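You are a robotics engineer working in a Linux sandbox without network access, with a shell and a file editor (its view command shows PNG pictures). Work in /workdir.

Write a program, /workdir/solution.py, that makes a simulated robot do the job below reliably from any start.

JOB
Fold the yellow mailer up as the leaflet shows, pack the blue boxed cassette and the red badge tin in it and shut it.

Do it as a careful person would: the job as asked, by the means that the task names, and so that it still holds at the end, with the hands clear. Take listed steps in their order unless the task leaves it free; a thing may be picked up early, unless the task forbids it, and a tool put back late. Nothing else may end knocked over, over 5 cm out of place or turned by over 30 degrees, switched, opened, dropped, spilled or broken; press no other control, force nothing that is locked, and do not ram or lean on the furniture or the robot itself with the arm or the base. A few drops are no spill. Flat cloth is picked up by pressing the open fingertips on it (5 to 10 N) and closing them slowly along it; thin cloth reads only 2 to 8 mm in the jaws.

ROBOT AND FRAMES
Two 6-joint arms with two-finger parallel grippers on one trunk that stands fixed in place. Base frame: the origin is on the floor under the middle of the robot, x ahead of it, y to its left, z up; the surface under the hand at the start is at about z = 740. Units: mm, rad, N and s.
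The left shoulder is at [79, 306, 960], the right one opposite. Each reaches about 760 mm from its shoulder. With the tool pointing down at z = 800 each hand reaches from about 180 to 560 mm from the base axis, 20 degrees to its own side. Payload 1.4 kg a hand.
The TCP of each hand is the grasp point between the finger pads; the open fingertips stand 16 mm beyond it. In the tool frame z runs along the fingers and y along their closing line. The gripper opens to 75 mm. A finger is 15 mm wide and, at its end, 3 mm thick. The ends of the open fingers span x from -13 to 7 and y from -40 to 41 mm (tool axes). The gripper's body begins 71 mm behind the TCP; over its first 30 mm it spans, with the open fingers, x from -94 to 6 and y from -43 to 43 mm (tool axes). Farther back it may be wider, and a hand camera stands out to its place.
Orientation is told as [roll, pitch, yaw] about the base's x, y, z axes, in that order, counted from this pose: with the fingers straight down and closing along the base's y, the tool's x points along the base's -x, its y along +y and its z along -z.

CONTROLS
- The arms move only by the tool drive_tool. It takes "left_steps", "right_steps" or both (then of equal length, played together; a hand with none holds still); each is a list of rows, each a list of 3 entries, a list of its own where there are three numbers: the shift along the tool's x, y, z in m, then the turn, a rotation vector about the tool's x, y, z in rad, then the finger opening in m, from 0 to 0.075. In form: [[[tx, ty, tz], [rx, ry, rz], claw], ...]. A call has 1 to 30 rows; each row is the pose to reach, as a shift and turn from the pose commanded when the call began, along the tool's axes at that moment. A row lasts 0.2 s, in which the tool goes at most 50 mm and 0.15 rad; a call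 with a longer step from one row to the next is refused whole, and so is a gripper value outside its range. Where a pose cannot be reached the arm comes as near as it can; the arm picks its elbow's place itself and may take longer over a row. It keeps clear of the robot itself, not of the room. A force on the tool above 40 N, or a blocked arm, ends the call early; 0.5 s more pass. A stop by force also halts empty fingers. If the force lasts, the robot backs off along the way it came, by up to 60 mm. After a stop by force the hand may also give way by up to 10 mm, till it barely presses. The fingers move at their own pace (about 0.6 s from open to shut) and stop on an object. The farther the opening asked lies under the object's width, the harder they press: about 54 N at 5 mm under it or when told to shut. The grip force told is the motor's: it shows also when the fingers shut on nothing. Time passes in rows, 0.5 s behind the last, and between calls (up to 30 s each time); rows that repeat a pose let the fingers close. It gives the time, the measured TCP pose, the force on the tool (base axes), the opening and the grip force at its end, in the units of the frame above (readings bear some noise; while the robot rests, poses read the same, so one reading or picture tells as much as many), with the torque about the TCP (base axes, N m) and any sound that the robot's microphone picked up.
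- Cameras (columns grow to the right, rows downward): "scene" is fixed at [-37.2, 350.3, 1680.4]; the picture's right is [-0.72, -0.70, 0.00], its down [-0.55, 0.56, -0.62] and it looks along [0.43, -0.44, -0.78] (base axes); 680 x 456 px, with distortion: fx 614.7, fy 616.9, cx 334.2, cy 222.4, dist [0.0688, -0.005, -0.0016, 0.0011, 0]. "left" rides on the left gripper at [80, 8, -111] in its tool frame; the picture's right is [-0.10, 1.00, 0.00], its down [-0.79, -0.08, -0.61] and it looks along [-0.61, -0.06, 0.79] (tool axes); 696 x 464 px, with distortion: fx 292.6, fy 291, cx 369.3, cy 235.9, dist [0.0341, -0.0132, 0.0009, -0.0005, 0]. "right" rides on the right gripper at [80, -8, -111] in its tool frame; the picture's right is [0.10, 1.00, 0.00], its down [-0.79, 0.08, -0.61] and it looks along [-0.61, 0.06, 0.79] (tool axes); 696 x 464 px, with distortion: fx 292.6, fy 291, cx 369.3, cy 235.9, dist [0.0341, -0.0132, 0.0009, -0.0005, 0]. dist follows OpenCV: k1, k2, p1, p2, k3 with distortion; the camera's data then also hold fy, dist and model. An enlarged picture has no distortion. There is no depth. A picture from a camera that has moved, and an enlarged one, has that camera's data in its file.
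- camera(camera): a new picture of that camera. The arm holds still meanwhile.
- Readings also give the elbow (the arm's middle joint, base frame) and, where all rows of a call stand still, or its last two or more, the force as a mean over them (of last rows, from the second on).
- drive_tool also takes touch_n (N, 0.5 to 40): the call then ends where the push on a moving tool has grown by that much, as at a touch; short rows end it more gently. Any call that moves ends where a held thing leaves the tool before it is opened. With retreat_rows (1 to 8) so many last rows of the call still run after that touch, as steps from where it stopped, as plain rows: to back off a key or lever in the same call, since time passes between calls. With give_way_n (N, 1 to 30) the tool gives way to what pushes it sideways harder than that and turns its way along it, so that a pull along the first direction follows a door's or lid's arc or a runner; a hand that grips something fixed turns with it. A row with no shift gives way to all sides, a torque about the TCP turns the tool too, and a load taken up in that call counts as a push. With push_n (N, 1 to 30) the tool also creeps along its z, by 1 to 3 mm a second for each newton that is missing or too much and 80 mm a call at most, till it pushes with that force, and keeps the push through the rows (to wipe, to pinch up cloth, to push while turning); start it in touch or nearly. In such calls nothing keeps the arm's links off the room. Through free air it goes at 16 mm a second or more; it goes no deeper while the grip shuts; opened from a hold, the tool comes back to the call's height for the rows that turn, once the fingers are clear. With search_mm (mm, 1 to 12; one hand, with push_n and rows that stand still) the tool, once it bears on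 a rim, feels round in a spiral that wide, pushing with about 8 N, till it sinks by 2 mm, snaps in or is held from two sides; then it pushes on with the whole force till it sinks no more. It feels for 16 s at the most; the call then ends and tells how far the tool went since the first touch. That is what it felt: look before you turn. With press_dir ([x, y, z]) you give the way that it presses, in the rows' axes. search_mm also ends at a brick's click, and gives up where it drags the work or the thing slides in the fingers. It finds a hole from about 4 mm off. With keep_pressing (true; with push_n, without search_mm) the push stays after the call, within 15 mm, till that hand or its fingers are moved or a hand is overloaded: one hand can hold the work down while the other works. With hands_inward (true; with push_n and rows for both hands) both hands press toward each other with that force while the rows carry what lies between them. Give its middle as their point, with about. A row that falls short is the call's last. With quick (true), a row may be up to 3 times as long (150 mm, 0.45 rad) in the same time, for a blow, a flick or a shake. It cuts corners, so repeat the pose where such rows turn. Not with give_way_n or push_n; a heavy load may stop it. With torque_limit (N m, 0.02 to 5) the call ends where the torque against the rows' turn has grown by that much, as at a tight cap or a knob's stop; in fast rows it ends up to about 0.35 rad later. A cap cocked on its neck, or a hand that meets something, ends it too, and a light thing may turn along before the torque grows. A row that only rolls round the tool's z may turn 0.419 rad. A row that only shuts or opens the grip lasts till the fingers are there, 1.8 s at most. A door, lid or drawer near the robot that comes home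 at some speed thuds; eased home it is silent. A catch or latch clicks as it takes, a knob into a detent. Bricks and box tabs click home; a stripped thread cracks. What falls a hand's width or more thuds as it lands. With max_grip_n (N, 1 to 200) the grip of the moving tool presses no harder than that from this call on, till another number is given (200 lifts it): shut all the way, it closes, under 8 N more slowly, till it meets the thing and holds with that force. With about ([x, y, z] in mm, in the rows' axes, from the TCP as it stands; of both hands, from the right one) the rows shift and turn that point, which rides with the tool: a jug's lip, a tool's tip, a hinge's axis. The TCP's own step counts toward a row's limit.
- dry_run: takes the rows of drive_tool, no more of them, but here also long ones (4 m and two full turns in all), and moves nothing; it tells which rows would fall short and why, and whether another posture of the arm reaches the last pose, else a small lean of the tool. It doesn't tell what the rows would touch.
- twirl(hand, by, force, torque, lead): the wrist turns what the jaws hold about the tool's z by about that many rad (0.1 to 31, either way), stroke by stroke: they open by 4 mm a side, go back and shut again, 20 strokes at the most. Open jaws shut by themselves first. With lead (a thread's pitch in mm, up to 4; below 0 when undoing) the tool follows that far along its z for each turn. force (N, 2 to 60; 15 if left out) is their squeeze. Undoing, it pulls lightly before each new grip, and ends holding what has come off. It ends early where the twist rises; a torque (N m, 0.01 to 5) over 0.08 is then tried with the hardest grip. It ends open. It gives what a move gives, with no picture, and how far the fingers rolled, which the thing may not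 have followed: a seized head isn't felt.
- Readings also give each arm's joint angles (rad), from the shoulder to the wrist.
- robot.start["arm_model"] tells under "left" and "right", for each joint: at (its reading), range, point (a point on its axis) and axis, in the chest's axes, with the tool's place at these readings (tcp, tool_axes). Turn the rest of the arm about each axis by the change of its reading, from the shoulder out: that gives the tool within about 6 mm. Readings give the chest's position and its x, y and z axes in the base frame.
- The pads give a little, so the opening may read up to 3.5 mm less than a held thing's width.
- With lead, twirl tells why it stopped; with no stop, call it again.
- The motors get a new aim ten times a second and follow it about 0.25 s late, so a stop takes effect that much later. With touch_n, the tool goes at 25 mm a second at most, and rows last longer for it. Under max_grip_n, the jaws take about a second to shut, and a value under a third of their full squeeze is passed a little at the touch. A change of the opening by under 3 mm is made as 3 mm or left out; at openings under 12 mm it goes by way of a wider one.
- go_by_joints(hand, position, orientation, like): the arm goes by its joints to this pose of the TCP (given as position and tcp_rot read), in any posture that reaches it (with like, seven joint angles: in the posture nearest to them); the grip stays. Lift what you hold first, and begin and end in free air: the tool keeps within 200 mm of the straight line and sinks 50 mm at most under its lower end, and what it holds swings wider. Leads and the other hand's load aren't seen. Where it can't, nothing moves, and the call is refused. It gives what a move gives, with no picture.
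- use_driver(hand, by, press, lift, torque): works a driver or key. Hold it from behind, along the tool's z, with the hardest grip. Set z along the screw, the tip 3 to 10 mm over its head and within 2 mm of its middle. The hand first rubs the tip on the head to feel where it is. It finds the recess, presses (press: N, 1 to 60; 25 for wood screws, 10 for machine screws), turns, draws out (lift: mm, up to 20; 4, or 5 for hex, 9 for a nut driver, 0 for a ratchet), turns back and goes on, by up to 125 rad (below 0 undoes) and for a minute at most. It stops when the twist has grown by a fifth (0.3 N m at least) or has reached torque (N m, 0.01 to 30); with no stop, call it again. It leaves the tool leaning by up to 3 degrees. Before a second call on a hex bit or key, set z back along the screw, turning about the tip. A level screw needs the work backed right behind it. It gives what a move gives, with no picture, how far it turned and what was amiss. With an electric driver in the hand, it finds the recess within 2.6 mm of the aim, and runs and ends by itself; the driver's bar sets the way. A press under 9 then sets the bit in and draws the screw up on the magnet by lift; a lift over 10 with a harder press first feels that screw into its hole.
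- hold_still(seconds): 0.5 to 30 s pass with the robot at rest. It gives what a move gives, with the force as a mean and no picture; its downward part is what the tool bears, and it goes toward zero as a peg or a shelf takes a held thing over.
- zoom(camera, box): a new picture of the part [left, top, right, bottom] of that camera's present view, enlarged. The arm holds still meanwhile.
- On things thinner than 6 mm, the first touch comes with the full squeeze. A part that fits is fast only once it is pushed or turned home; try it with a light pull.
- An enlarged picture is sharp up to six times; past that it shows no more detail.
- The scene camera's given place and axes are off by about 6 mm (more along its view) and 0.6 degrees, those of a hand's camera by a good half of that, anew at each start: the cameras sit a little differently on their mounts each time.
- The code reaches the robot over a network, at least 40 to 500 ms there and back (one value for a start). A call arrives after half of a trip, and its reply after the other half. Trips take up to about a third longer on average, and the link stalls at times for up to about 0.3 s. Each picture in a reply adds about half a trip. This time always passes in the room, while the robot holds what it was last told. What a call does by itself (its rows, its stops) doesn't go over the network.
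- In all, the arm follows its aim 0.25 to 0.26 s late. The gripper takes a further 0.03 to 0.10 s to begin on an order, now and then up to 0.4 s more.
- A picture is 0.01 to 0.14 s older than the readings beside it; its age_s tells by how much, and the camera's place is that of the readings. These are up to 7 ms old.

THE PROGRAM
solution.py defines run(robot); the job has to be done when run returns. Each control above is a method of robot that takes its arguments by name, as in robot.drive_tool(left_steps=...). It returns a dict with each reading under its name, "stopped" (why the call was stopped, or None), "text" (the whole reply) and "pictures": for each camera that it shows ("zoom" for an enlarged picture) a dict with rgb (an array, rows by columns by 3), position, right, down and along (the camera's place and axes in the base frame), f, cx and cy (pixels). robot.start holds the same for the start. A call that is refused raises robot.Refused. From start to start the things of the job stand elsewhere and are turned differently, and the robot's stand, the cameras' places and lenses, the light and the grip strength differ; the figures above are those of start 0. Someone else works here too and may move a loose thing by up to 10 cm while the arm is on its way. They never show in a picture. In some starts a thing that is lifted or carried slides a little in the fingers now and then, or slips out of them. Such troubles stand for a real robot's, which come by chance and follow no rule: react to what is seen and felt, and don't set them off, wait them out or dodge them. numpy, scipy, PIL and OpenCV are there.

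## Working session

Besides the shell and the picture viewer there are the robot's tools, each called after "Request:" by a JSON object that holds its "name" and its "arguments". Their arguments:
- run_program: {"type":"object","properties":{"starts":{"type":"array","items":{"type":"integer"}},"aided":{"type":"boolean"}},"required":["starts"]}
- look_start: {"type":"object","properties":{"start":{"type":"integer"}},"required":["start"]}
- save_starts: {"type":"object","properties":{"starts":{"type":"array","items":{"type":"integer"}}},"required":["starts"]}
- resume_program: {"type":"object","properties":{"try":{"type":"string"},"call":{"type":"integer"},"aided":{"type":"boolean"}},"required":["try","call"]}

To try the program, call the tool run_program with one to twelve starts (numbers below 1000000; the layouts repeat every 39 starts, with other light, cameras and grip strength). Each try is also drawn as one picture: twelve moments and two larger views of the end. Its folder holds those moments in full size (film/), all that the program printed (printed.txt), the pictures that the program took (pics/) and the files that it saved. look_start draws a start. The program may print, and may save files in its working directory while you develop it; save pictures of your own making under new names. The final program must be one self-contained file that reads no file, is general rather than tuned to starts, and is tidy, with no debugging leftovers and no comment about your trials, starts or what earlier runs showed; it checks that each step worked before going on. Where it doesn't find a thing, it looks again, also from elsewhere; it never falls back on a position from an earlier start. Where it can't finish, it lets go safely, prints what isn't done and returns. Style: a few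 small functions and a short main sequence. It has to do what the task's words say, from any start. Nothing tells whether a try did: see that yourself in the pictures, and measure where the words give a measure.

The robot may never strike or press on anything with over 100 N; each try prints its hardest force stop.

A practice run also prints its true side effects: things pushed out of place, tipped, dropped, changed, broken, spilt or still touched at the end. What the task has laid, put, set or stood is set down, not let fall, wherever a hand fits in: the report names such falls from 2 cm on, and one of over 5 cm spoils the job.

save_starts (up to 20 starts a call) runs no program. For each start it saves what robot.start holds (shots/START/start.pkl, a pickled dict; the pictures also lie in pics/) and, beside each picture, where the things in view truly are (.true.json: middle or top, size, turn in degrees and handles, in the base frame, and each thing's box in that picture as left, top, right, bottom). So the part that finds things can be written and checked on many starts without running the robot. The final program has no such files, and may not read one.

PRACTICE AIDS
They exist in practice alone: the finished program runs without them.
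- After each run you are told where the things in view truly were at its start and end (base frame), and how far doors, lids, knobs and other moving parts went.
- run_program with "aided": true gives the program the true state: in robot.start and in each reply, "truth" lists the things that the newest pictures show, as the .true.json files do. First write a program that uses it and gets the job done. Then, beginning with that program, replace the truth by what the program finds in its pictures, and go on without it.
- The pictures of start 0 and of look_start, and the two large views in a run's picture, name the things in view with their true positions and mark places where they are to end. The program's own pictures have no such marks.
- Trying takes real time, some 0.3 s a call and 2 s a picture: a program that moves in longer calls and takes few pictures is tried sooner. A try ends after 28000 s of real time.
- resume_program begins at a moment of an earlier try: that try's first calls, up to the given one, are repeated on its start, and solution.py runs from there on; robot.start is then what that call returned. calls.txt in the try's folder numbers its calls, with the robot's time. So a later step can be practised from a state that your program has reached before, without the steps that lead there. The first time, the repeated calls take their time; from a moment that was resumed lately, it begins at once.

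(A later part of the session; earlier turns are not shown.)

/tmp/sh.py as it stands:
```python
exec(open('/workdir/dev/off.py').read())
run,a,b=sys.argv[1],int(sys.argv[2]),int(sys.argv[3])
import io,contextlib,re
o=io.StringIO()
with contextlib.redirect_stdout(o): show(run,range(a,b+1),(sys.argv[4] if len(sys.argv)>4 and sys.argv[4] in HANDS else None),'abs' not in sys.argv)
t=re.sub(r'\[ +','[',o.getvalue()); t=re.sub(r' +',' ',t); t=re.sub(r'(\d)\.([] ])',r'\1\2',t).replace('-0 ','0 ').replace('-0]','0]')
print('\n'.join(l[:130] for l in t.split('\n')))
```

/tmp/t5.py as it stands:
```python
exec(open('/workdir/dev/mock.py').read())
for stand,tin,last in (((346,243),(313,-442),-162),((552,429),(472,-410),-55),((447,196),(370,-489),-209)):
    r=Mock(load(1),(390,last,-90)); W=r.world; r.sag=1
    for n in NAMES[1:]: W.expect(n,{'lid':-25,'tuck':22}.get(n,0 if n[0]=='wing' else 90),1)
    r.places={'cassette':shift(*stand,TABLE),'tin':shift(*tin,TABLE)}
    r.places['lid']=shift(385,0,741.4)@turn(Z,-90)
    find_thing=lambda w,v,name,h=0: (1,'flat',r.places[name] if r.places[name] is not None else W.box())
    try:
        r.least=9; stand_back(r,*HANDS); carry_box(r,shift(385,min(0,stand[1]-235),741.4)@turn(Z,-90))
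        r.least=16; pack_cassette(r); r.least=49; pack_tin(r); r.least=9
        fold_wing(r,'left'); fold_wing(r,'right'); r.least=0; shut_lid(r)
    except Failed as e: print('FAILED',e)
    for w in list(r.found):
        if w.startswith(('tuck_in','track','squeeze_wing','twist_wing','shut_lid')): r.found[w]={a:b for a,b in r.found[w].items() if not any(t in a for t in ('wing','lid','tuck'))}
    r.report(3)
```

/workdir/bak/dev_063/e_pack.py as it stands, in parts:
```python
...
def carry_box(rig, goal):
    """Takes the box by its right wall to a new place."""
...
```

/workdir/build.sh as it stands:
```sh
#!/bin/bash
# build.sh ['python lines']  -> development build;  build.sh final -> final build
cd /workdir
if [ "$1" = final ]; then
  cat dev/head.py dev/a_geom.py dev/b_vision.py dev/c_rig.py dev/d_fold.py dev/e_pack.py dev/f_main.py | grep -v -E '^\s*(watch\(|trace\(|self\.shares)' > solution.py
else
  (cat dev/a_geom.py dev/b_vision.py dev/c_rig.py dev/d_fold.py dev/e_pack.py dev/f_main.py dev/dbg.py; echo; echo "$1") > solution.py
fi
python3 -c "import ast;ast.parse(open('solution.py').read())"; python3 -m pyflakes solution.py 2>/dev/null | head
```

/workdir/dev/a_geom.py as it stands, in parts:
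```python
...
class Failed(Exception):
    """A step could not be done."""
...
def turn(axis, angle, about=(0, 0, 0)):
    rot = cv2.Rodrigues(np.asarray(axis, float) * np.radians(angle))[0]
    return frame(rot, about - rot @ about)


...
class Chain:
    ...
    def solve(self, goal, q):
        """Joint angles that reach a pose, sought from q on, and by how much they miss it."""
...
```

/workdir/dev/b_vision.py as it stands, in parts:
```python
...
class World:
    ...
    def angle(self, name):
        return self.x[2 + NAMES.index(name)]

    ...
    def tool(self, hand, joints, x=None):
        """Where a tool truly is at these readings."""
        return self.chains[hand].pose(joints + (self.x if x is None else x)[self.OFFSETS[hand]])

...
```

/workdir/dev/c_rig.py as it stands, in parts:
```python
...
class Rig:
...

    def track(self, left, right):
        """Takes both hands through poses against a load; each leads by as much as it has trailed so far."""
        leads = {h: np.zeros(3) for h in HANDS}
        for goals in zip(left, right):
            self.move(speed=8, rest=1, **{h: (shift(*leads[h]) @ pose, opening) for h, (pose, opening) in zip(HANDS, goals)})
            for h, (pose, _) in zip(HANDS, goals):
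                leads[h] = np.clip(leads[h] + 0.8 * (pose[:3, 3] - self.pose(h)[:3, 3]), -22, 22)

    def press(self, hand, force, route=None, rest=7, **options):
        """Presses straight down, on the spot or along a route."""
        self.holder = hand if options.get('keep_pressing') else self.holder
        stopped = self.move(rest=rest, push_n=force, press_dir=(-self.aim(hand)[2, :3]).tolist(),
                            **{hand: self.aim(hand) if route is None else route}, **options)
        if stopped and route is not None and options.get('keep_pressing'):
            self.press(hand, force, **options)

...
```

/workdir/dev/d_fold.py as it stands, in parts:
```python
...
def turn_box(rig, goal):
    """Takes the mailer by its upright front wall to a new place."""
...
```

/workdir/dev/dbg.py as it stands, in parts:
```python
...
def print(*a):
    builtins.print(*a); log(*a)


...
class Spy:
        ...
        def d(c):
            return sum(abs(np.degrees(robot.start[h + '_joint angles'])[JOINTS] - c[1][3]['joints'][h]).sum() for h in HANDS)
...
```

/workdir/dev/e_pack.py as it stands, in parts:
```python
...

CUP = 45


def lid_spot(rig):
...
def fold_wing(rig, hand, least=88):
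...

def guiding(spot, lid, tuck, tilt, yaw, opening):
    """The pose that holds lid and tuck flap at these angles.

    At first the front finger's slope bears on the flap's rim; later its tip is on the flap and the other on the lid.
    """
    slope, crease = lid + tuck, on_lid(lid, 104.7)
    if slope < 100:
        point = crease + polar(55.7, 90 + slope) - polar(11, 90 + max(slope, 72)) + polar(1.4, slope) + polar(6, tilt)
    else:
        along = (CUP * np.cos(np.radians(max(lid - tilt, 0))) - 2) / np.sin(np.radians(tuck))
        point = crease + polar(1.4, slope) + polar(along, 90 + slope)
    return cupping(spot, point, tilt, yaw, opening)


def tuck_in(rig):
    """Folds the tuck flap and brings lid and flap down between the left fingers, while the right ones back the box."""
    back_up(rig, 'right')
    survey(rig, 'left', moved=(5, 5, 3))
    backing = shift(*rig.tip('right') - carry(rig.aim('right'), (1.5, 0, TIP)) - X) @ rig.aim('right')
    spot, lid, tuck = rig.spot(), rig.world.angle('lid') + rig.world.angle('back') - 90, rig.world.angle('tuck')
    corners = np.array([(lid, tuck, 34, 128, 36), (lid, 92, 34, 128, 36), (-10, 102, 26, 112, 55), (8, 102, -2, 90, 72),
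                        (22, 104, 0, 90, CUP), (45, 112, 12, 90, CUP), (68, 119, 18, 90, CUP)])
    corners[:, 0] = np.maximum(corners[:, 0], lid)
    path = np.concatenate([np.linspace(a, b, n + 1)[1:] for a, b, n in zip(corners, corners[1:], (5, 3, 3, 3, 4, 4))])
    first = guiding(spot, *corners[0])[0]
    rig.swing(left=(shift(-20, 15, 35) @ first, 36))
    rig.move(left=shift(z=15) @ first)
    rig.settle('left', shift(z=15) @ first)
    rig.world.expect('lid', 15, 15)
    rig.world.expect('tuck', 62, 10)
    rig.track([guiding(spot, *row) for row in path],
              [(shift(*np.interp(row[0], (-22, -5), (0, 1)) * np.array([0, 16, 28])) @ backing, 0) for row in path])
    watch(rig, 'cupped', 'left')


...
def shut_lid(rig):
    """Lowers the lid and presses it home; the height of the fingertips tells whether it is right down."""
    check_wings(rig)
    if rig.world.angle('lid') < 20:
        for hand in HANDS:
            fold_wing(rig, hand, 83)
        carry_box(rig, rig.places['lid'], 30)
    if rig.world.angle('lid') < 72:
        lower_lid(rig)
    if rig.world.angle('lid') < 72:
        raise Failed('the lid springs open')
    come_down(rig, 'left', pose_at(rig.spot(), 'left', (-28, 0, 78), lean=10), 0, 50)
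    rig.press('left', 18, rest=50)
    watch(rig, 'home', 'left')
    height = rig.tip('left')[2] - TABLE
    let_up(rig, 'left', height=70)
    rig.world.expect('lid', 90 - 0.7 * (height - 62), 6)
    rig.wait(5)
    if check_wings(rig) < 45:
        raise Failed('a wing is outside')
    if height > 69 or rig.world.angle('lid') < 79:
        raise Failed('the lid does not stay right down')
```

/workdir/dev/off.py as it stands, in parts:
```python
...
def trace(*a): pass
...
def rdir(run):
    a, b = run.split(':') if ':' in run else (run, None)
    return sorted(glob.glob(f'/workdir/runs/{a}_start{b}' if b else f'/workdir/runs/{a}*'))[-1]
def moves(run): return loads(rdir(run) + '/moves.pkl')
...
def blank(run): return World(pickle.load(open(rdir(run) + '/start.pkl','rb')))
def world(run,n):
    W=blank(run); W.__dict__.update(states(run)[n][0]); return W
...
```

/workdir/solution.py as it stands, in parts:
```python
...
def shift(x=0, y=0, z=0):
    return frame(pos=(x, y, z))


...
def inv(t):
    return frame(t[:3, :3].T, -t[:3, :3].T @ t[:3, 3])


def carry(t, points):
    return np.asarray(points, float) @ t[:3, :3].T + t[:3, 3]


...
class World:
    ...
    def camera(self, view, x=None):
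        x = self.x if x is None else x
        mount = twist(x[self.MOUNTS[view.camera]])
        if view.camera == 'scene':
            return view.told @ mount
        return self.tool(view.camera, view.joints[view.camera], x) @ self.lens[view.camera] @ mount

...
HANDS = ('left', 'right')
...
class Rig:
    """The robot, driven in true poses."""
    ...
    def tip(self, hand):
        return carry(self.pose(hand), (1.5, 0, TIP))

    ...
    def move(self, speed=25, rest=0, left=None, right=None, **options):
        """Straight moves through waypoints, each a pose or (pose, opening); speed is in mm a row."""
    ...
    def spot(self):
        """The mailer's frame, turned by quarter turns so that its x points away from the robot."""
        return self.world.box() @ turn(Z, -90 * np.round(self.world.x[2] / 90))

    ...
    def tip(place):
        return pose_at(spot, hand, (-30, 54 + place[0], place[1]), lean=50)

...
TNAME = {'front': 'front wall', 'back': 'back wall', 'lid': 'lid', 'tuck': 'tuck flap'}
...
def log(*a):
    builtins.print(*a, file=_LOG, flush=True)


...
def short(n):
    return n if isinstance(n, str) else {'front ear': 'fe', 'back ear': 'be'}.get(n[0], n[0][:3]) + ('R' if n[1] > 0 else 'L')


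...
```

View /tmp/o.jpg

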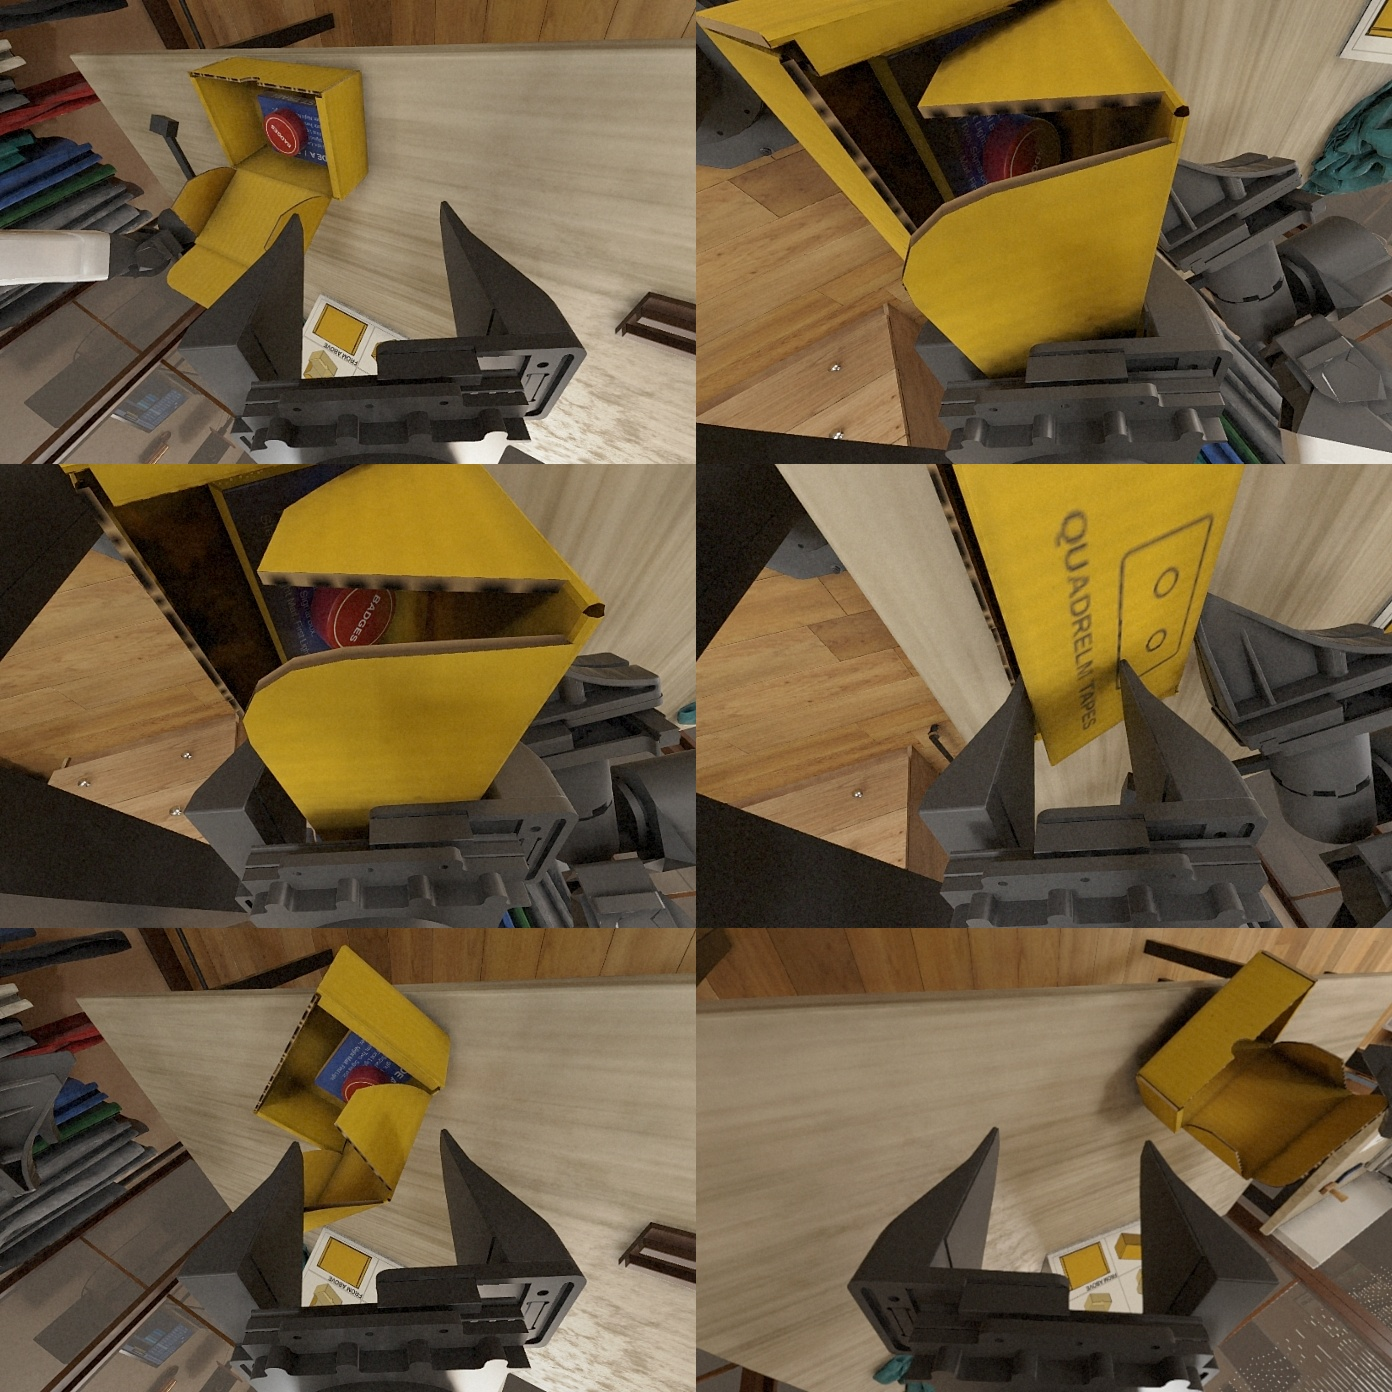

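```bash
cd /workdir; python3 /tmp/sh.py 064:16 582 610 left 2>&1 | cut -c1-120; cat dev/mock.py | head -90
```

```text
582 l tips [118 -14 222 138 -36 242] lead [5 -4 3] [0 -1 0] F [-8 6 -3] 
583 l tips [123 -19 226 144 -41 246] lead [1 0 0] [1 0 0] F [-9 7 -2] 
584 l tips [114 -18 212 134 -40 232] lead [-5 0 -2] [0 1 0] F [7 -6 4] 
585 l tips [99 -18 210 119 -40 231] lead [-7 1 -6] [0 2 0] F [7 -6 4] 
586 l tips [86 -19 203 105 -40 224] lead [-8 1 -8] [0 2 0] F [6 -3 5] 
587 l tips [74 -18 189 94 -40 210] lead [-7 1 -6] [0 2 0] F [5 -5 3] 
588 l tips [62 -18 175 82 -40 196] lead [-3 1 -3] [0 1 0] F [4 -4 2] 
589 l tips [57 -17 180 84 -39 204] lead [-6 0 -8] [0 2 0] F [-5 6 1] 
590 l tips [45 -17 172 79 -38 198] lead [-7 -1 -8] [-1 2 0] F [-5 7 1] 
591 l tips [34 -16 165 77 -37 193] lead [-7 -2 -7] [-1 2 0] F [-6 7 2] 
592 l tips [23 -17 159 78 -33 181] lead [-7 -2 -4] [-1 2 0] F [-4 5 1] 
593 l tips [4 -18 154 69 -27 165] lead [-3 -2 -3] [-1 1 0] F [-6 5 0] 
594 l tips [-3 -18 150 66 -18 149] lead [-1 -2 -3] [-1 1 0] F [-10 8 -1] 
595 l tips [-13 -18 143 49 -18 140] lead [4 -2 1] [0 -1 0] F [10 -6 3] 
596 l tips [-17 -18 141 37 -18 139] lead [6 -2 1] [0 -2 0] F [8 -6 4] 
597 l tips [-18 -18 136 27 -18 135] lead [4 -2 0] [0 -1 0] F [2 -1 2] 
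598 l tips [-25 -18 128 20 -18 129] lead [4 -2 0] [0 -1 1] F [5 -4 4] 
599 l tips [-29 -18 118 16 -18 123] lead [3 -2 -1] [0 -1 1] F [4 -4 4] 
600 l tips [-33 -18 109 12 -19 115] lead [2 -1 0] [0 0 1] F [4 -5 4] 
601 l tips [-35 -18 101 9 -18 110] lead [0 -1 -1] [0 0 0] F [3 -3 4] 
602 l tips [-38 -17 92 6 -18 103] lead [0 -1 -2] [0 0 1] F [4 -4 6] 
603 l tips [-42 -17 84 2 -18 95] lead [2 -2 -2] [-1 -1 1] F [1 -2 6] 
604 l tips [-42 -17 77 1 -18 89] lead [4 -2 -2] [-1 -1 1] F [-2 0 6] 
605 l tips [-43 -18 69 0 -18 82] lead [5 -2 -2] [0 -1 0] F [-3 0 7] 
607 l tips [-64 -22 66 6 -21 70] lead [-14 3 -4] [0 3 0] F [-3 4 3] 
609 l tips [-64 -22 60 6 -21 64] lead [-13 3 2] [0 3 0] F [-3 4 13] 12 

"""offline: perfect robot, reports reach and clearance per calling function"""
import inspect, collections
from scipy.spatial import ConvexHull
exec(open('/workdir/dev/off.py').read())
def grid(outline):
    lo,hi=outline.min(0),outline.max(0)
    g=np.stack(np.meshgrid(np.arange(lo[0],hi[0],6),np.arange(lo[1],hi[1],6)),-1).reshape(-1,2)
    g=g[[cv2.pointPolygonTest(outline.astype(np.float32),tuple(p),False)>=0 for p in g]]
    return np.c_[g,0*g[:,0]]
CLOUD={n:np.r_[grid(PANELS[n][3]),EDGE_POINTS[EDGE_OWNER==k]] for k,n in enumerate(NAMES)}
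PIECES=['finger','finger','body','wrist','camera','stalk']
EQ=[ConvexHull(p).equations for p in hand_hulls(0)]
def surface(p):
    w=np.random.RandomState(0).dirichlet(np.ones(len(p))*.15,150); return np.r_[p,w@p]
def depth(tool,gap,pts):
    q=carry(inv(tool),pts); out=[]
    for k,e in enumerate(EQ):
        qq=q-(0,(gap/2,-gap/2,0,0,0,0)[k],0)
        out.append(-(qq@e[:,:3].T+e[:,3]).max(1).min())
    return out
def nm(n): return n if isinstance(n,str) else n[0]+'LR'[n[1]>0]
def arms_near(W,js):
    def links(h):
        ch=W.chains[h]; L=ch.links(js[h]); P=[carry(t,p) for t,p in zip(L,ch.points)]; T=L[-1]@ch.tool
        return {'fore':np.linspace(P[2],P[3],8),'hand':np.r_[np.linspace(P[3],P[4],3),np.linspace(P[4],carry(T,(-44,0,-90)),4)]}
    A,B=links('left'),links('right')
    return [(np.linalg.norm(A[a][:,None]-B[b][None],axis=2).min(),a,b) for a in A for b in B]
class Mock(Rig):
    def __init__(self,start,box,stand=None):
        self.world=World(start); self.clicks=0; self.note(start); self.command=dict(self.joints); self.opening={h:75. for h in HANDS}
        self.world.x[:3]=box; self.found=collections.OrderedDict(); self.rows=0; self.pics=0; self.hit=True; self.carrying=None; self.places={}
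        self.obst={} if stand is None else {'cassette':np.array([(stand[0]+a,stand[1]+b,818) for a in (-9,9) for b in range(-55,56,5)]),'stand':np.array([(stand[0]+a,stand[1]+b,760) for a in range(-35,36,10) for b in range(-65,66,10)])}
    def where(self):
        st=[f for f in inspect.stack(0) if f.filename in ('c_rig','d_fold','e_pack','f_main') and f.function not in ('where','move','swing','play','settle','press','<lambda>','<dictcomp>','<module>','set_crease')]
        return '<'.join(f'{f.function}:{f.lineno}' for f in st[:2])
    def put(self,w,k,v): d=self.found.setdefault(w,{}); d[k]=min(d.get(k,1e9),v) if k[:4]=='ARMS' else max(d.get(k,-1e9),v)
    def play(self,tracks,**o):
        w=self.where(); W=self.world
        obst={nm(n):carry(t,CLOUD[n]) for n,t in W.panels().items() if n!='base'}|self.obst
        n=len(next(iter(tracks.values()))); self.rows+=n+2.5*np.ceil(n/30)+2
        for i in range(n):
            for h,t in tracks.items():
                d,a=apart(W.chains[h].pose(self.command[h]),W.chains[h].pose(t[i][0]))
                if d>50 or a>8.5: self.put(w,'STEP',max(d,a))
                self.command[h],self.opening[h]=t[i]
            self.joints=dict(self.command); self.gaps={h:max(g,self.least) for h,g in self.opening.items()}; self.clicks=2
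            if i%3==0:
                for d,a,b in arms_near(W,self.joints):
                    if d<(150 if 'fore' in (a,b) else 125): self.put(w,f'ARMS {a}-{b}',d)
            for h in tracks:
                ch=W.chains[h]; q=self.joints[h]; m=np.minimum(q-ch.limits[0],ch.limits[1]-q)
                if m.min()<8: self.put(w,f'{h[0]}:J{JOINTS[m.argmin()]+1}',-m.min())
                if q[2]>self.ELBOW[1] or q[2]<self.ELBOW[0]: self.put(w,f'{h[0]}:elbow',q[2])
                if not self.hit: continue
                T=self.pose(h); g=self.gaps[h]
                for k,p in enumerate(hand_hulls(g)):
                    z=carry(T,p[4:] if k<2 else p)[:,2].min()-TABLE
                    if z<8: self.put(w,f'{h[0]}:{PIECES[k]}/table',-z)
                for k,p in enumerate(hand_hulls(g)):
                    q=carry(T,surface(p)); q=q[(q[:,2]<905)&(q[:,2]>790)&(abs(q[:,1])<470)]
                    if len(q) and q[:,0].min()<185: self.put(w,f'{h[0]}:{PIECES[k]}/shelf',185-q[:,0].min())
                O=OTHER[h]; other={'hand':np.concatenate([carry(self.pose(O),surface(p)) for p in hand_hulls(self.gaps[O])])} if np.linalg.norm(T[:3,3]-self.pose(O)[:3,3])<330 else {}
                for name,pts in (obst|other).items():
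                    for k,d in enumerate(depth(T,g,pts)):
                        if d>(-10 if name in('hand','cassette','stand') else -3): self.put(w,f'{h[0]}:{PIECES[k]}/{name}',d)
    ELBOW=(-1e9,1e9); least=0
    def wait(self,t): self.rows+=5*t
    def rebase(self,h): self.rows+=6
    def look(self,*c):
        self.pics+=len(c); W=self.world
        if W.angle('front ear' and ('front ear',-1))>50 and W.angle(('outer',1))<5 and not hasattr(self,'sag'):
            self.sag=1; W.expect('back',73,1); W.expect('lid',-25,1); W.expect('front',76,1)
        return True
    def view(self,*a): return None
    def report(self,least=0,only=None):
        for w,d in self.found.items():
            t=' '.join(f'{k}={v:.0f}' for k,v in d.items() if (v>least or ':J' in k or 'cass' in k) and not (only and k[0]!=only and '/' in k))
            if t: print(w,t)
        self.found.clear(); print('time',self.rows*.2,'pics',self.pics)
World.touched=lambda *a: None

def seek(rig,name):
    hand=PICKER[name]; x,y=rig.places[name][:2,3]
    rig.swing(**{hand: (raised(hand, pose_at(shift(max(x - 25, 300), y, TABLE), hand, (0, 0, 0)), 135), 75)})
    return 'upright',rig.places[name]
```

```bash
cd /workdir; cat > dev/x_track.py <<'E'
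def peek(rig, tag):
    f = {}
    for cam in ('scene', 'left', 'right'):
        rig.robot.camera(camera=cam); f.update(rig.robot.fresh)
    c = lambda n: np.round(f[n].get('centre', f[n].get('middle'))).astype(int).tolist() if n in f else '?'
    log(f'[{rig.robot.n}]', tag, 'L', carry(inv(rig.spot()), rig.tip('left')).round(), 'oL', c('left outer wall'), 'oR', c('right outer wall'), 'fr', c('front wall'), 'bk', c('back wall'),
        ' '.join(f'{short(n)}={f[TNAME[n]]["now"]:.0f}' for n in ('lid', 'tuck', ('wing', -1), ('wing', 1)) if TNAME[n] in f))
def _track(self, left, right):
    leads = {h: np.zeros(3) for h in HANDS}
    for k, goals in enumerate(zip(left, right)):
        self.move(speed=8, rest=1, **{h: (shift(*leads[h]) @ pose, opening) for h, (pose, opening) in zip(HANDS, goals)})
        for h, (pose, _) in zip(HANDS, goals):
            leads[h] = np.clip(leads[h] + 0.8 * (pose[:3, 3] - self.pose(h)[:3, 3]), -22, 22)
        peek(self, f'k{k}')
Rig.track = _track
E
./build.sh "RESUME=[('064_start7',616)]; LAST=17; ONCE=True; WATCH=True
$(cat dev/x_track.py)"; tail -18 solution.py | head -4
```

```text
        print(traceback.format_exc()[-300:])

RESUME=[('064_start7',616)]; LAST=17; ONCE=True; WATCH=True
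def peek(rig, tag):
```

Request:
{"name": "resume_program", "arguments": {"try": "064_start7", "call": 616, "aided": true}}

```text
start 7: the program ran to its end; ended at 1233 s after 110 calls; force stops 0; side effects: tape mailer flap is still touched; picture: runs/065_start7/film.png
truly, at the start (base frame, mm): yellow mailer middle [464.0, 51.0, 741.0], turned -108.0 degrees; blue boxed cassette middle [552.0, 429.0, 783.0], turned -91.0 degrees; yellow mailer inside top [467.0, 50.0, 743.0], turned -108.0 degrees; red badge tin middle [472.0, -216.0, 749.0], turned -176.0 degrees; yellow mailer right front ear middle [353.0, -22.0, 741.0], turned to -0.0 degrees (shut 90.0, open 0.0); yellow mailer right wall top middle [419.0, -90.0, 741.0], turned to 0.0 degrees (shut 90.0, open 0.0); yellow mailer right inner wall middle [408.0, -121.0, 741.0], turned to 0.0 degrees (shut 90.0, open 0.0); yellow mailer right outer wall middle [429.0, -57.0, 741.0], turned to -0.0 degrees (shut 90.0, open 0.0); yellow mailer front wall middle [383.0, 77.0, 741.0], turned to 0.0 degrees (shut 90.0, open 0.0); yellow mailer right back ear middle [511.0, -73.0, 741.0], turned to 0.0 degrees (shut 90.0, open 0.0); yellow mailer left front ear middle [416.0, 175.0, 741.0], turned to -0.0 degrees (shut 90.0, open 0.0); yellow mailer back wall middle [544.0, 26.0, 741.0], turned to -0.0 degrees (shut 90.0, open 0.0); yellow mailer left outer wall middle [498.0, 160.0, 741.0], turned to -0.0 degrees (shut 90.0, open 0.0); cassette stand middle [552.0, 429.0, 750.0], turned -91.0 degrees; yellow mailer right lid wing middle [595.0, -90.0, 741.0], turned to 0.0 degrees (shut 90.0, open 0.0); yellow mailer left wall top middle [508.0, 192.0, 741.0], turned to 0.0 degrees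 (shut 90.0, open 0.0)
truly, at the end (base frame, mm): yellow mailer middle [370.0, 84.0, 761.0], turned -38.0 degrees; blue boxed cassette middle [373.0, 107.0, 764.0], turned -38.0 degrees; yellow mailer inside top [372.0, 88.0, 761.0], turned -38.0 degrees; red badge tin middle [393.0, 112.0, 776.0], turned -81.0 degrees; yellow mailer left lid wing middle [353.0, 176.0, 854.0], turned to 96.1 degrees (shut 90.0, open 0.0); yellow mailer tuck flap middle [417.0, 145.0, 921.0], turned to 51.7 degrees (shut 90.0, open 0.0); yellow mailer lid middle [421.0, 150.0, 849.0], turned to 10.7 degrees (shut 90.0, open 0.0); yellow mailer left wall top middle [321.0, 152.0, 818.0], turned to 85.7 degrees (shut 90.0, open 0.0); yellow mailer left inner wall middle [317.0, 141.0, 791.0], turned to 93.6 degrees (shut 90.0, open 0.0); yellow mailer left outer wall middle [311.0, 145.0, 790.0], turned to 89.6 degrees (shut 90.0, open 0.0); yellow mailer right lid wing middle [463.0, 90.0, 854.0], turned to 96.2 degrees (shut 90.0, open 0.0); yellow mailer back wall middle [408.0, 133.0, 770.0], turned to 89.4 degrees (shut 90.0, open 0.0); yellow mailer front wall middle [345.0, 54.0, 810.0], turned to 89.5 degrees (shut 90.0, open 0.0); yellow mailer right wall top middle [447.0, 53.0, 818.0], turned to 86.9 degrees (shut 90.0, open 0.0); yellow mailer right inner wall middle [437.0, 46.0, 791.0], turned to 92.4 degrees (shut 90.0, open 0.0); yellow mailer right back ear middle [457.0, 66.0, 777.0], turned to 89.5 degrees (shut 90.0, open 0.0)
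truly, parts that move: yellow mailer right front ear turns from 90 (shut) to 0 (open) degrees: -0 at the start, -24.9 to 162.8 on the way, 89.5 at the end; yellow mailer right wall top turns from 90 (shut) to 0 (open) degrees: 0 at the start, -2.1 to 98.4 on the way, 86.9 at the end; yellow mailer right inner wall turns from 90 (shut) to 0 (open) degrees: 0 at the start, 0 to 107.4 on the way, 92.4 at the end; yellow mailer right outer wall turns from 90 (shut) to 0 (open) degrees: -0 at the start, -0.2 to 90.7 on the way, 89.5 at the end; yellow mailer front wall turns from 90 (shut) to 0 (open) degrees: 0 at the start, 0 to 145.3 on the way, 89.5 at the end; yellow mailer right back ear turns from 90 (shut) to 0 (open) degrees: 0 at the start, -57.2 to 150.6 on the way, 89.5 at the end; yellow mailer left front ear turns from 90 (shut) to 0 (open) degrees: -0 at the start, -24.9 to 154.3 on the way, 89.5 at the end; yellow mailer back wall turns from 90 (shut) to 0 (open) degrees: -0 at the start, -0.2 to 154.5 on the way, 89.4 at the end
n shut_lid
    lower_lid(rig)
    ~~~~~~~~~^^^^^
  File "solution.py", line 1566, in lower_lid
    survey(rig, *HANDS)
    ~~~~~~^^^^^^^^^^^^^
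  File "solution.py", line 810, in survey
    raise Failed('the mailer does not look as it should')
<run_path>.Failed: the mailer does not look as it should
```

```bash
cd /workdir; cat runs/065_start7/log.txt | sed -E 's/\. / /g; s/ +/ /g; s/, /,/g' | cut -c1-190 | head -36
```

```text
resumed 064_start7 616 STEP 0.6
[616] STEP shutting the lid t=1151.5
[619] look lr [82] 1s box [390 -0 -91.] err [3 9 2.] winR 98/97 winL 97/97
[624] look l [89] 0s box [387 0 -92.] err [4 8 2.]
[631] k0 L [128 -29 223.] oL [387,76,772] oR [376,-91,772] fr [328,-4,772] bk [436,-11,772] lid=-30 tuck=28 winR=97
[635] k1 L [116 -30 222.] oL [387,76,772] oR [376,-91,772] fr [328,-4,772] bk [436,-11,772] lid=-31 tuck=41 winR=97
[639] k2 L [101 -30 213.] oL [387,76,772] oR [376,-91,772] fr [328,-4,772] bk [436,-11,772] lid=-33 tuck=63 winL=97 winR=97
[643] k3 L [ 83 -30 196.] oL [387,76,772] oR [376,-91,772] fr [328,-4,772] bk [436,-11,772] lid=-31 tuck=89 winL=97 winR=97
[647] k4 L [ 78 -30 188.] oL ? oR [376,-91,772] fr [328,-4,772] bk [436,-11,772] lid=-31 tuck=101 winL=97 winR=97
[651] k5 L [ 73 -28 191.] oL ? oR [376,-91,772] fr [327,-4,772] bk [436,-11,772] lid=-26 tuck=99 winL=97 winR=97
[655] k6 L [ 62 -27 185.] oL ? oR [375,-90,772] fr [327,-4,772] bk [435,-11,772] lid=-19 tuck=105 winL=97 winR=97
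[659] k7 L [ 55 -26 180.] oL ? oR [375,-91,772] fr [327,-4,772] bk [435,-11,772] lid=-13 tuck=111 winL=97 winR=97
[663] k8 L [ 51 -25 171.] oL ? oR [376,-90,772] fr [327,-3,772] bk [434,-10,772] lid=-8 tuck=116 winL=97 winR=97
[667] k9 L [ 37 -24 159.] oL ? oR [376,-90,772] fr [327,-3,772] bk [434,-10,772] lid=-2 tuck=115 winL=96 winR=96
[671] k10 L [ 34 -18 148.] oL ? oR [375,-90,772] fr [326,-3,772] bk [434,-10,772] lid=-11 tuck=68 winL=96 winR=96
[675] k11 L [ 19 -17 140.] oL ? oR [367,-90,772] fr ? bk [428,-12,772] lid=-6 tuck=67 winL=96 winR=96
[679] k12 L [ 11 -17 140.] oL ? oR [355,-88,772] fr ? bk [417,-11,772] lid=-6 tuck=67 winL=96 winR=96
[683] k13 L [ 5 -19 136.] oL ? oR [343,-89,772] fr ? bk [404,-10,772] lid=-7 tuck=54 winL=96 winR=96
[687] k14 L [ -6 -16 127.] oL ? oR [337,-88,773] fr [292,1,771] bk [399,-10,774] lid=-5 tuck=56 winL=96 winR=96
[691] k15 L [ -8 -18 120.] oL ? oR [337,-88,773] fr [291,1,771] bk [398,-10,775] lid=-3 tuck=63 winL=96 winR=96
[695] k16 L [-11 -18 112.] oL ? oR [337,-88,772] fr [291,1,772] bk [398,-10,772] lid=3 tuck=67 winL=96 winR=96
[699] k17 L [-12 -18 108.] oL ? oR [337,-88,772] fr [291,0,772] bk [398,-10,772] lid=5 tuck=71 winL=96 winR=96
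[703] k18 L [-12 -18 103.] oL ? oR [337,-88,772] fr [291,0,772] bk [398,-10,772] lid=7 tuck=76 winL=96 winR=96
[707] k19 L [ -8 -17 98.] oL ? oR [337,-88,772] fr [291,0,772] bk [398,-10,772] lid=9 tuck=82 winL=96 winR=96
[711] k20 L [ -4 -19 89.] oL [364,77,788] oR [350,-90,788] fr [306,-2,805] bk [408,-11,770] lid=39 tuck=76 winL=96 winR=96
[715] k21 L [ -4 -20 84.] oL [366,76,791] oR [354,-91,791] fr [310,-3,811] bk [409,-11,770] lid=48 tuck=76 winL=96 winR=96
[716] cupped l tips [-25 -20 73 17 -20 95.] lead [-37 -0 -23.] F [ 6 4 14.] gap 47.5 lid=48 tuck=76 topL=86
[718] low l tips [-37 -23 72 32 -22 85.] lead [-40 5 -14.] F [-0 4 12.] gap 70.1 lid=42 tuck=87 topL=86
[720] shut l tips [-37 -23 71 32 -22 84.] lead [-40 5 -14.] F [ 4 -0 14.] gap 70.1 lid=42 tuck=87 topL=86
[726] look lr NOT FOUND [5,7,30,33] 2s box [387 0 -92.] err [ 17 -84 -54.] TILT 22 lid 88/11! tuck 88/52!
n shut_lid
 lower_lid(rig)
 ~~~~~~~~~^^^^^
 File "solution.py",line 1566,in lower_lid
 survey(rig,*HANDS)
 ~~~~~~^^^^^^^^^^^^^
```

```bash
cd /workdir; cat > /tmp/r1.py <<'E'
exec(open('/workdir/dev/off.py').read())
W=blank('064:7'); ch=W.chains['left']
print(ch.limits)
for row in [(8,102,-2,90,72),(-10,102,26,112,55),(-10,104,0,90,62),(-10,104,0,100,62),(-10,104,0,110,62),(-10,104,6,100,62),(-10,104,10,100,62),(-4,104,0,90,45),(-4,104,0,100,45)]:
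    out=[]
    for x,y,yaw in ((385,0,0),(405,-15,0),(405,15,5),(405,-15,-5),(365,0,0)):
        spot=shift(x,y,741.4)@turn(Z,yaw)
        q,miss=ch.solve(guiding(spot,*row)[0],ch.zero)
        m=np.minimum(q-ch.limits[0],ch.limits[1]-q)
        out.append(f'{miss:4.1f} J{m.argmin()}:{m.min():3.0f}')
    print(row,' | '.join(out),q.round())
E
python3 /tmp/r1.py
```

```text
[[-148.  -88.    2.  -88.    2. -118.]
 [ 173.  118.  175.   88.  178.  118.]]
(8, 102, -2, 90, 72)  0.0 J3: 14 |  1.3 J3:  0 |  0.0 J3: 13 |  1.1 J3:  0 |  0.0 J3: 19 [ 43.  45.  57.  69.  78. -46.]
(-10, 102, 26, 112, 55)  0.0 J5: 49 |  0.0 J3: 47 |  0.0 J3: 49 |  0.0 J5: 44 |  0.0 J3: 51 [ 51.  26.  89.  37. 100. -67.]
(-10, 104, 0, 90, 62)  0.0 J3:  3 |  6.1 J3:  8 |  1.5 J3:  0 |  6.6 J3:  9 |  0.0 J3: 12 [ 41.  52.  43.  76.  79. -48.]
(-10, 104, 0, 100, 62)  0.0 J3:  6 |  6.0 J3:  8 |  0.0 J3:  2 |  6.6 J3:  8 |  0.0 J3: 13 [ 42.  50.  45.  75.  80. -57.]
(-10, 104, 0, 110, 62)  0.0 J3:  9 |  5.5 J3:  7 |  0.0 J3:  6 |  5.9 J3:  7 |  0.0 J3: 15 [ 43.  48.  49.  73.  80. -66.]
(-10, 104, 6, 100, 62)  0.0 J3: 19 |  0.0 J3:  6 |  0.0 J3: 18 |  0.0 J3:  3 |  0.0 J3: 23 [ 43.  43.  58.  65.  84. -57.]
(-10, 104, 10, 100, 62)  0.0 J3: 26 |  0.0 J3: 18 |  0.0 J3: 24 |  0.0 J3: 18 |  0.0 J3: 29 [ 45.  39.  65.  59.  87. -56.]
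(-4, 104, 0, 90, 45)  0.0 J3: 14 |  1.2 J3:  0 |  0.0 J3: 13 |  0.5 J3:  0 |  0.0 J3: 19 [ 43.  45.  56.  69.  80. -46.]
(-4, 104, 0, 100, 45)  0.0 J3: 15 |  0.0 J3:  3 |  0.0 J3: 14 |  0.0 J3:  1 |  0.0 J3: 19 [ 44.  43.  58.  69.  80. -55.]
```

```bash
cd /workdir; python3 - <<'E'
def sub(path, a, b):
    s=open(path).read(); assert s.count(a)==1, (path,a,s.count(a)); open(path,'w').write(s.replace(a,b))
P='dev/e_pack.py'
sub(P,"""CUP = 45

""","""# The angles of lid and tuck flap; the left hand's tilt, yaw and opening; its front fingertip's distance from the crease.
CLOSING = [(-90, 92, 34, 128, 36, 38), (-10, 102, 26, 112, 55, 38), (-2, 110, 7, 95, 68, 35), (0, 116, 4, 90, 42, 38),
           (22, 106, 0, 90, 45, 41), (45, 112, 12, 90, 45, 38.5), (68, 119, 18, 90, 45, 31)]

""")
sub(P,"def guiding(spot, lid, tuck, tilt, yaw, opening):","def guiding(spot, lid, tuck, tilt, yaw, opening, along):")
sub(P,"""        along = (CUP * np.cos(np.radians(max(lid - tilt, 0))) - 2) / np.sin(np.radians(tuck))
""","")
sub(P,"""    corners = np.array([(lid, tuck, 34, 128, 36), (lid, 92, 34, 128, 36), (-10, 102, 26, 112, 55), (8, 102, -2, 90, 72),
                        (22, 104, 0, 90, CUP), (45, 112, 12, 90, CUP), (68, 119, 18, 90, CUP)])
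""","""    corners = np.array([(lid, tuck, *CLOSING[0][2:]), *CLOSING])
""")
sub(P,"(5, 3, 3, 3, 4, 4))])","(5, 3, 3, 2, 3, 4, 4))])")
sub(P,"""    rig.track([guiding(spot, *row) for row in path],
              [(shift(*np.interp(row[0], (-22, -5), (0, 1)) * np.array([0, 16, 28])) @ backing, 0) for row in path])
""","""    leads = {hand: np.zeros(3) for hand in HANDS}
    for row in path:
        rise = np.interp(row[0], (-22, -5), (0, 1))
        rig.track(leads, left=guiding(spot, *row), right=(shift(0, 16 * rise, 28 * rise) @ backing, 0))
        trace('tracked', row[:2], leads['left'])
        if row[0] > 40 and leads['left'][0] + leads['left'][2] < -20:
            raise Failed('the lid does not come down')
""")
sub(P,"""    if rig.world.angle('lid') < 20:
        for hand in HANDS:
            fold_wing(rig, hand, 83)
        carry_box(rig, rig.places['lid'], 30)
    if rig.world.angle('lid') < 72:
""","""    if rig.world.angle('lid') < -10:
        for hand in HANDS:
            fold_wing(rig, hand, 83)
    if rig.world.angle('lid') < 15:
        turn_box(rig, rig.places['lid'])
    if rig.world.angle('lid') < 72:
""")
C='dev/c_rig.py'
s=open(C).read(); a=s.index("    def track("); b=s.index("    def press(")
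s=s[:a]+'''    def track(self, leads, **goals):
        """Takes hands to (pose, opening) against a load; each leads by as much as it has trailed so far."""
        self.move(speed=8, rest=1, **{h: (shift(*leads[h]) @ pose, opening) for h, (pose, opening) in goals.items()})
        for h, (pose, _) in goals.items():
            leads[h] = np.clip(leads[h] + 0.8 * (pose[:3, 3] - self.pose(h)[:3, 3]), -22, 22)

'''+s[b:]
open(C,'w').write(s)
s=open('dev/x_track.py').read()
s=s[:s.index('def _track')]+'''_tr = Rig.track
def _track(self, leads, **g):
    _tr(self, leads, **g); peek(self, '')
Rig.track = _track
'''
open('dev/x_track.py','w').write(s)
s=open('/tmp/r1.py').read()
s=s[:s.index('for row in')]+'for row in CLOSING[1:]:\n'+s[s.index('    out=[]'):]
open('/tmp/r1.py','w').write(s)
E
python3 /tmp/r1.py; timeout 280 python3 /tmp/t5.py 2>&1 | tail -9
python3 - <<'E'
exec(open('/workdir/dev/off.py').read())
# leads in the last phase of earlier runs
for s in (39,40,2,42,43,7,49,11,53,16,18,58):
    run=f'064:{s}'; M=[m for m in moves(run) if len(m['moved'])==2 and m['n']>575]
    n=[int(l[1:l.index(']')]) for l in open(rdir(run)+'/log.txt') if 'cupped' in l][0]
    out=[]
    for m in [m for m in M if m['n']<n][-7:]:
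        W=world(run,m['n']-1); d=(W.tool('left',m['command']['left'])-W.tool('left',m['joints']['left']))[:3,3]
        out.append(round(d[0]+d[2]))
    print(s,out)
E
```

```text
[[-148.  -88.    2.  -88.    2. -118.]
 [ 173.  118.  175.   88.  178.  118.]]
(-10, 102, 26, 112, 55, 38)  0.0 J5: 49 |  0.0 J3: 47 |  0.0 J3: 49 |  0.0 J5: 44 |  0.0 J3: 51 [ 51.  26.  89.  37. 100. -67.]
(-2, 110, 7, 95, 68, 35)  0.0 J3: 23 |  0.0 J3: 15 |  0.0 J3: 22 |  0.0 J3: 14 |  0.0 J3: 26 [ 44.  41.  63.  62.  85. -51.]
(0, 116, 4, 90, 42, 38)  0.0 J3: 23 |  0.0 J3: 15 |  0.0 J3: 22 |  0.0 J3: 14 |  0.0 J3: 26 [ 44.  41.  65.  62.  83. -46.]
(22, 106, 0, 90, 45, 41)  0.0 J3: 27 |  0.0 J3: 21 |  0.0 J3: 26 |  0.0 J3: 20 |  0.0 J3: 30 [ 46.  38.  74.  58.  80. -43.]
(45, 112, 12, 90, 45, 38.5)  0.0 J3: 50 |  0.0 J3: 47 |  0.0 J3: 49 |  0.0 J3: 47 |  0.0 J3: 51 [ 52.  29.  96.  37.  90. -40.]
(68, 119, 18, 90, 45, 31)  0.0 J3: 63 |  0.0 J3: 60 |  0.0 J3: 62 |  0.0 J3: 61 |  0.0 J3: 64 [ 54.  29. 106.  24.  96. -39.]
FAILED the lid does not stay right down
carry_box:474 r:finger/topR=5 r:finger/innerR=5 r:finger/front earL=5 r:finger/topL=5 r:finger/innerL=5
carry_box:474<fold_wing:208 r:finger/topR=5 r:finger/innerR=5
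twist_wing:159<fold_wing:212 ARMS hand-hand=117
track:126<tuck_in:270 r:finger/back=3 ARMS hand-fore=143
lower_lid:280<shut_lid:302 l:finger/tuck=10 l:body/tuck=20
lower_lid:282<shut_lid:302 l:body/tuck=20
let_up:53<lower_lid:284 l:finger/tuck=9 l:body/tuck=6
time 332.8 pics 25
39 [4, 3, 2, 5, 5, 6, 7]
40 [2, 2, 3, 3, 5, 9, 9]
2 [3, 1, 1, 0, 1, 4, 5]
42 [2, 2, 3, 1, 1, 3, 5]
43 [2, 2, 4, 4, 6, 8, 9]
7 [3, 4, -1, -10, -26, -40, -56]
49 [3, 4, 7, 11, 11, 11, 13]
11 [1, 3, 4, 6, 7, 9, 11]
53 [3, 2, 2, 4, 6, 6, 9]
16 [2, 2, -1, -2, 0, 1, 3]
18 [3, 4, 6, 7, 10, 10, 12]
58 [4, 2, 0, -2, -5, -6, -2]
```

```bash
cd /workdir; ./build.sh "RESUME=[('064_start7',616)]; LAST=17; ONCE=False; WATCH=True
$(cat dev/x_track.py)"
```

```text
(no output)
```

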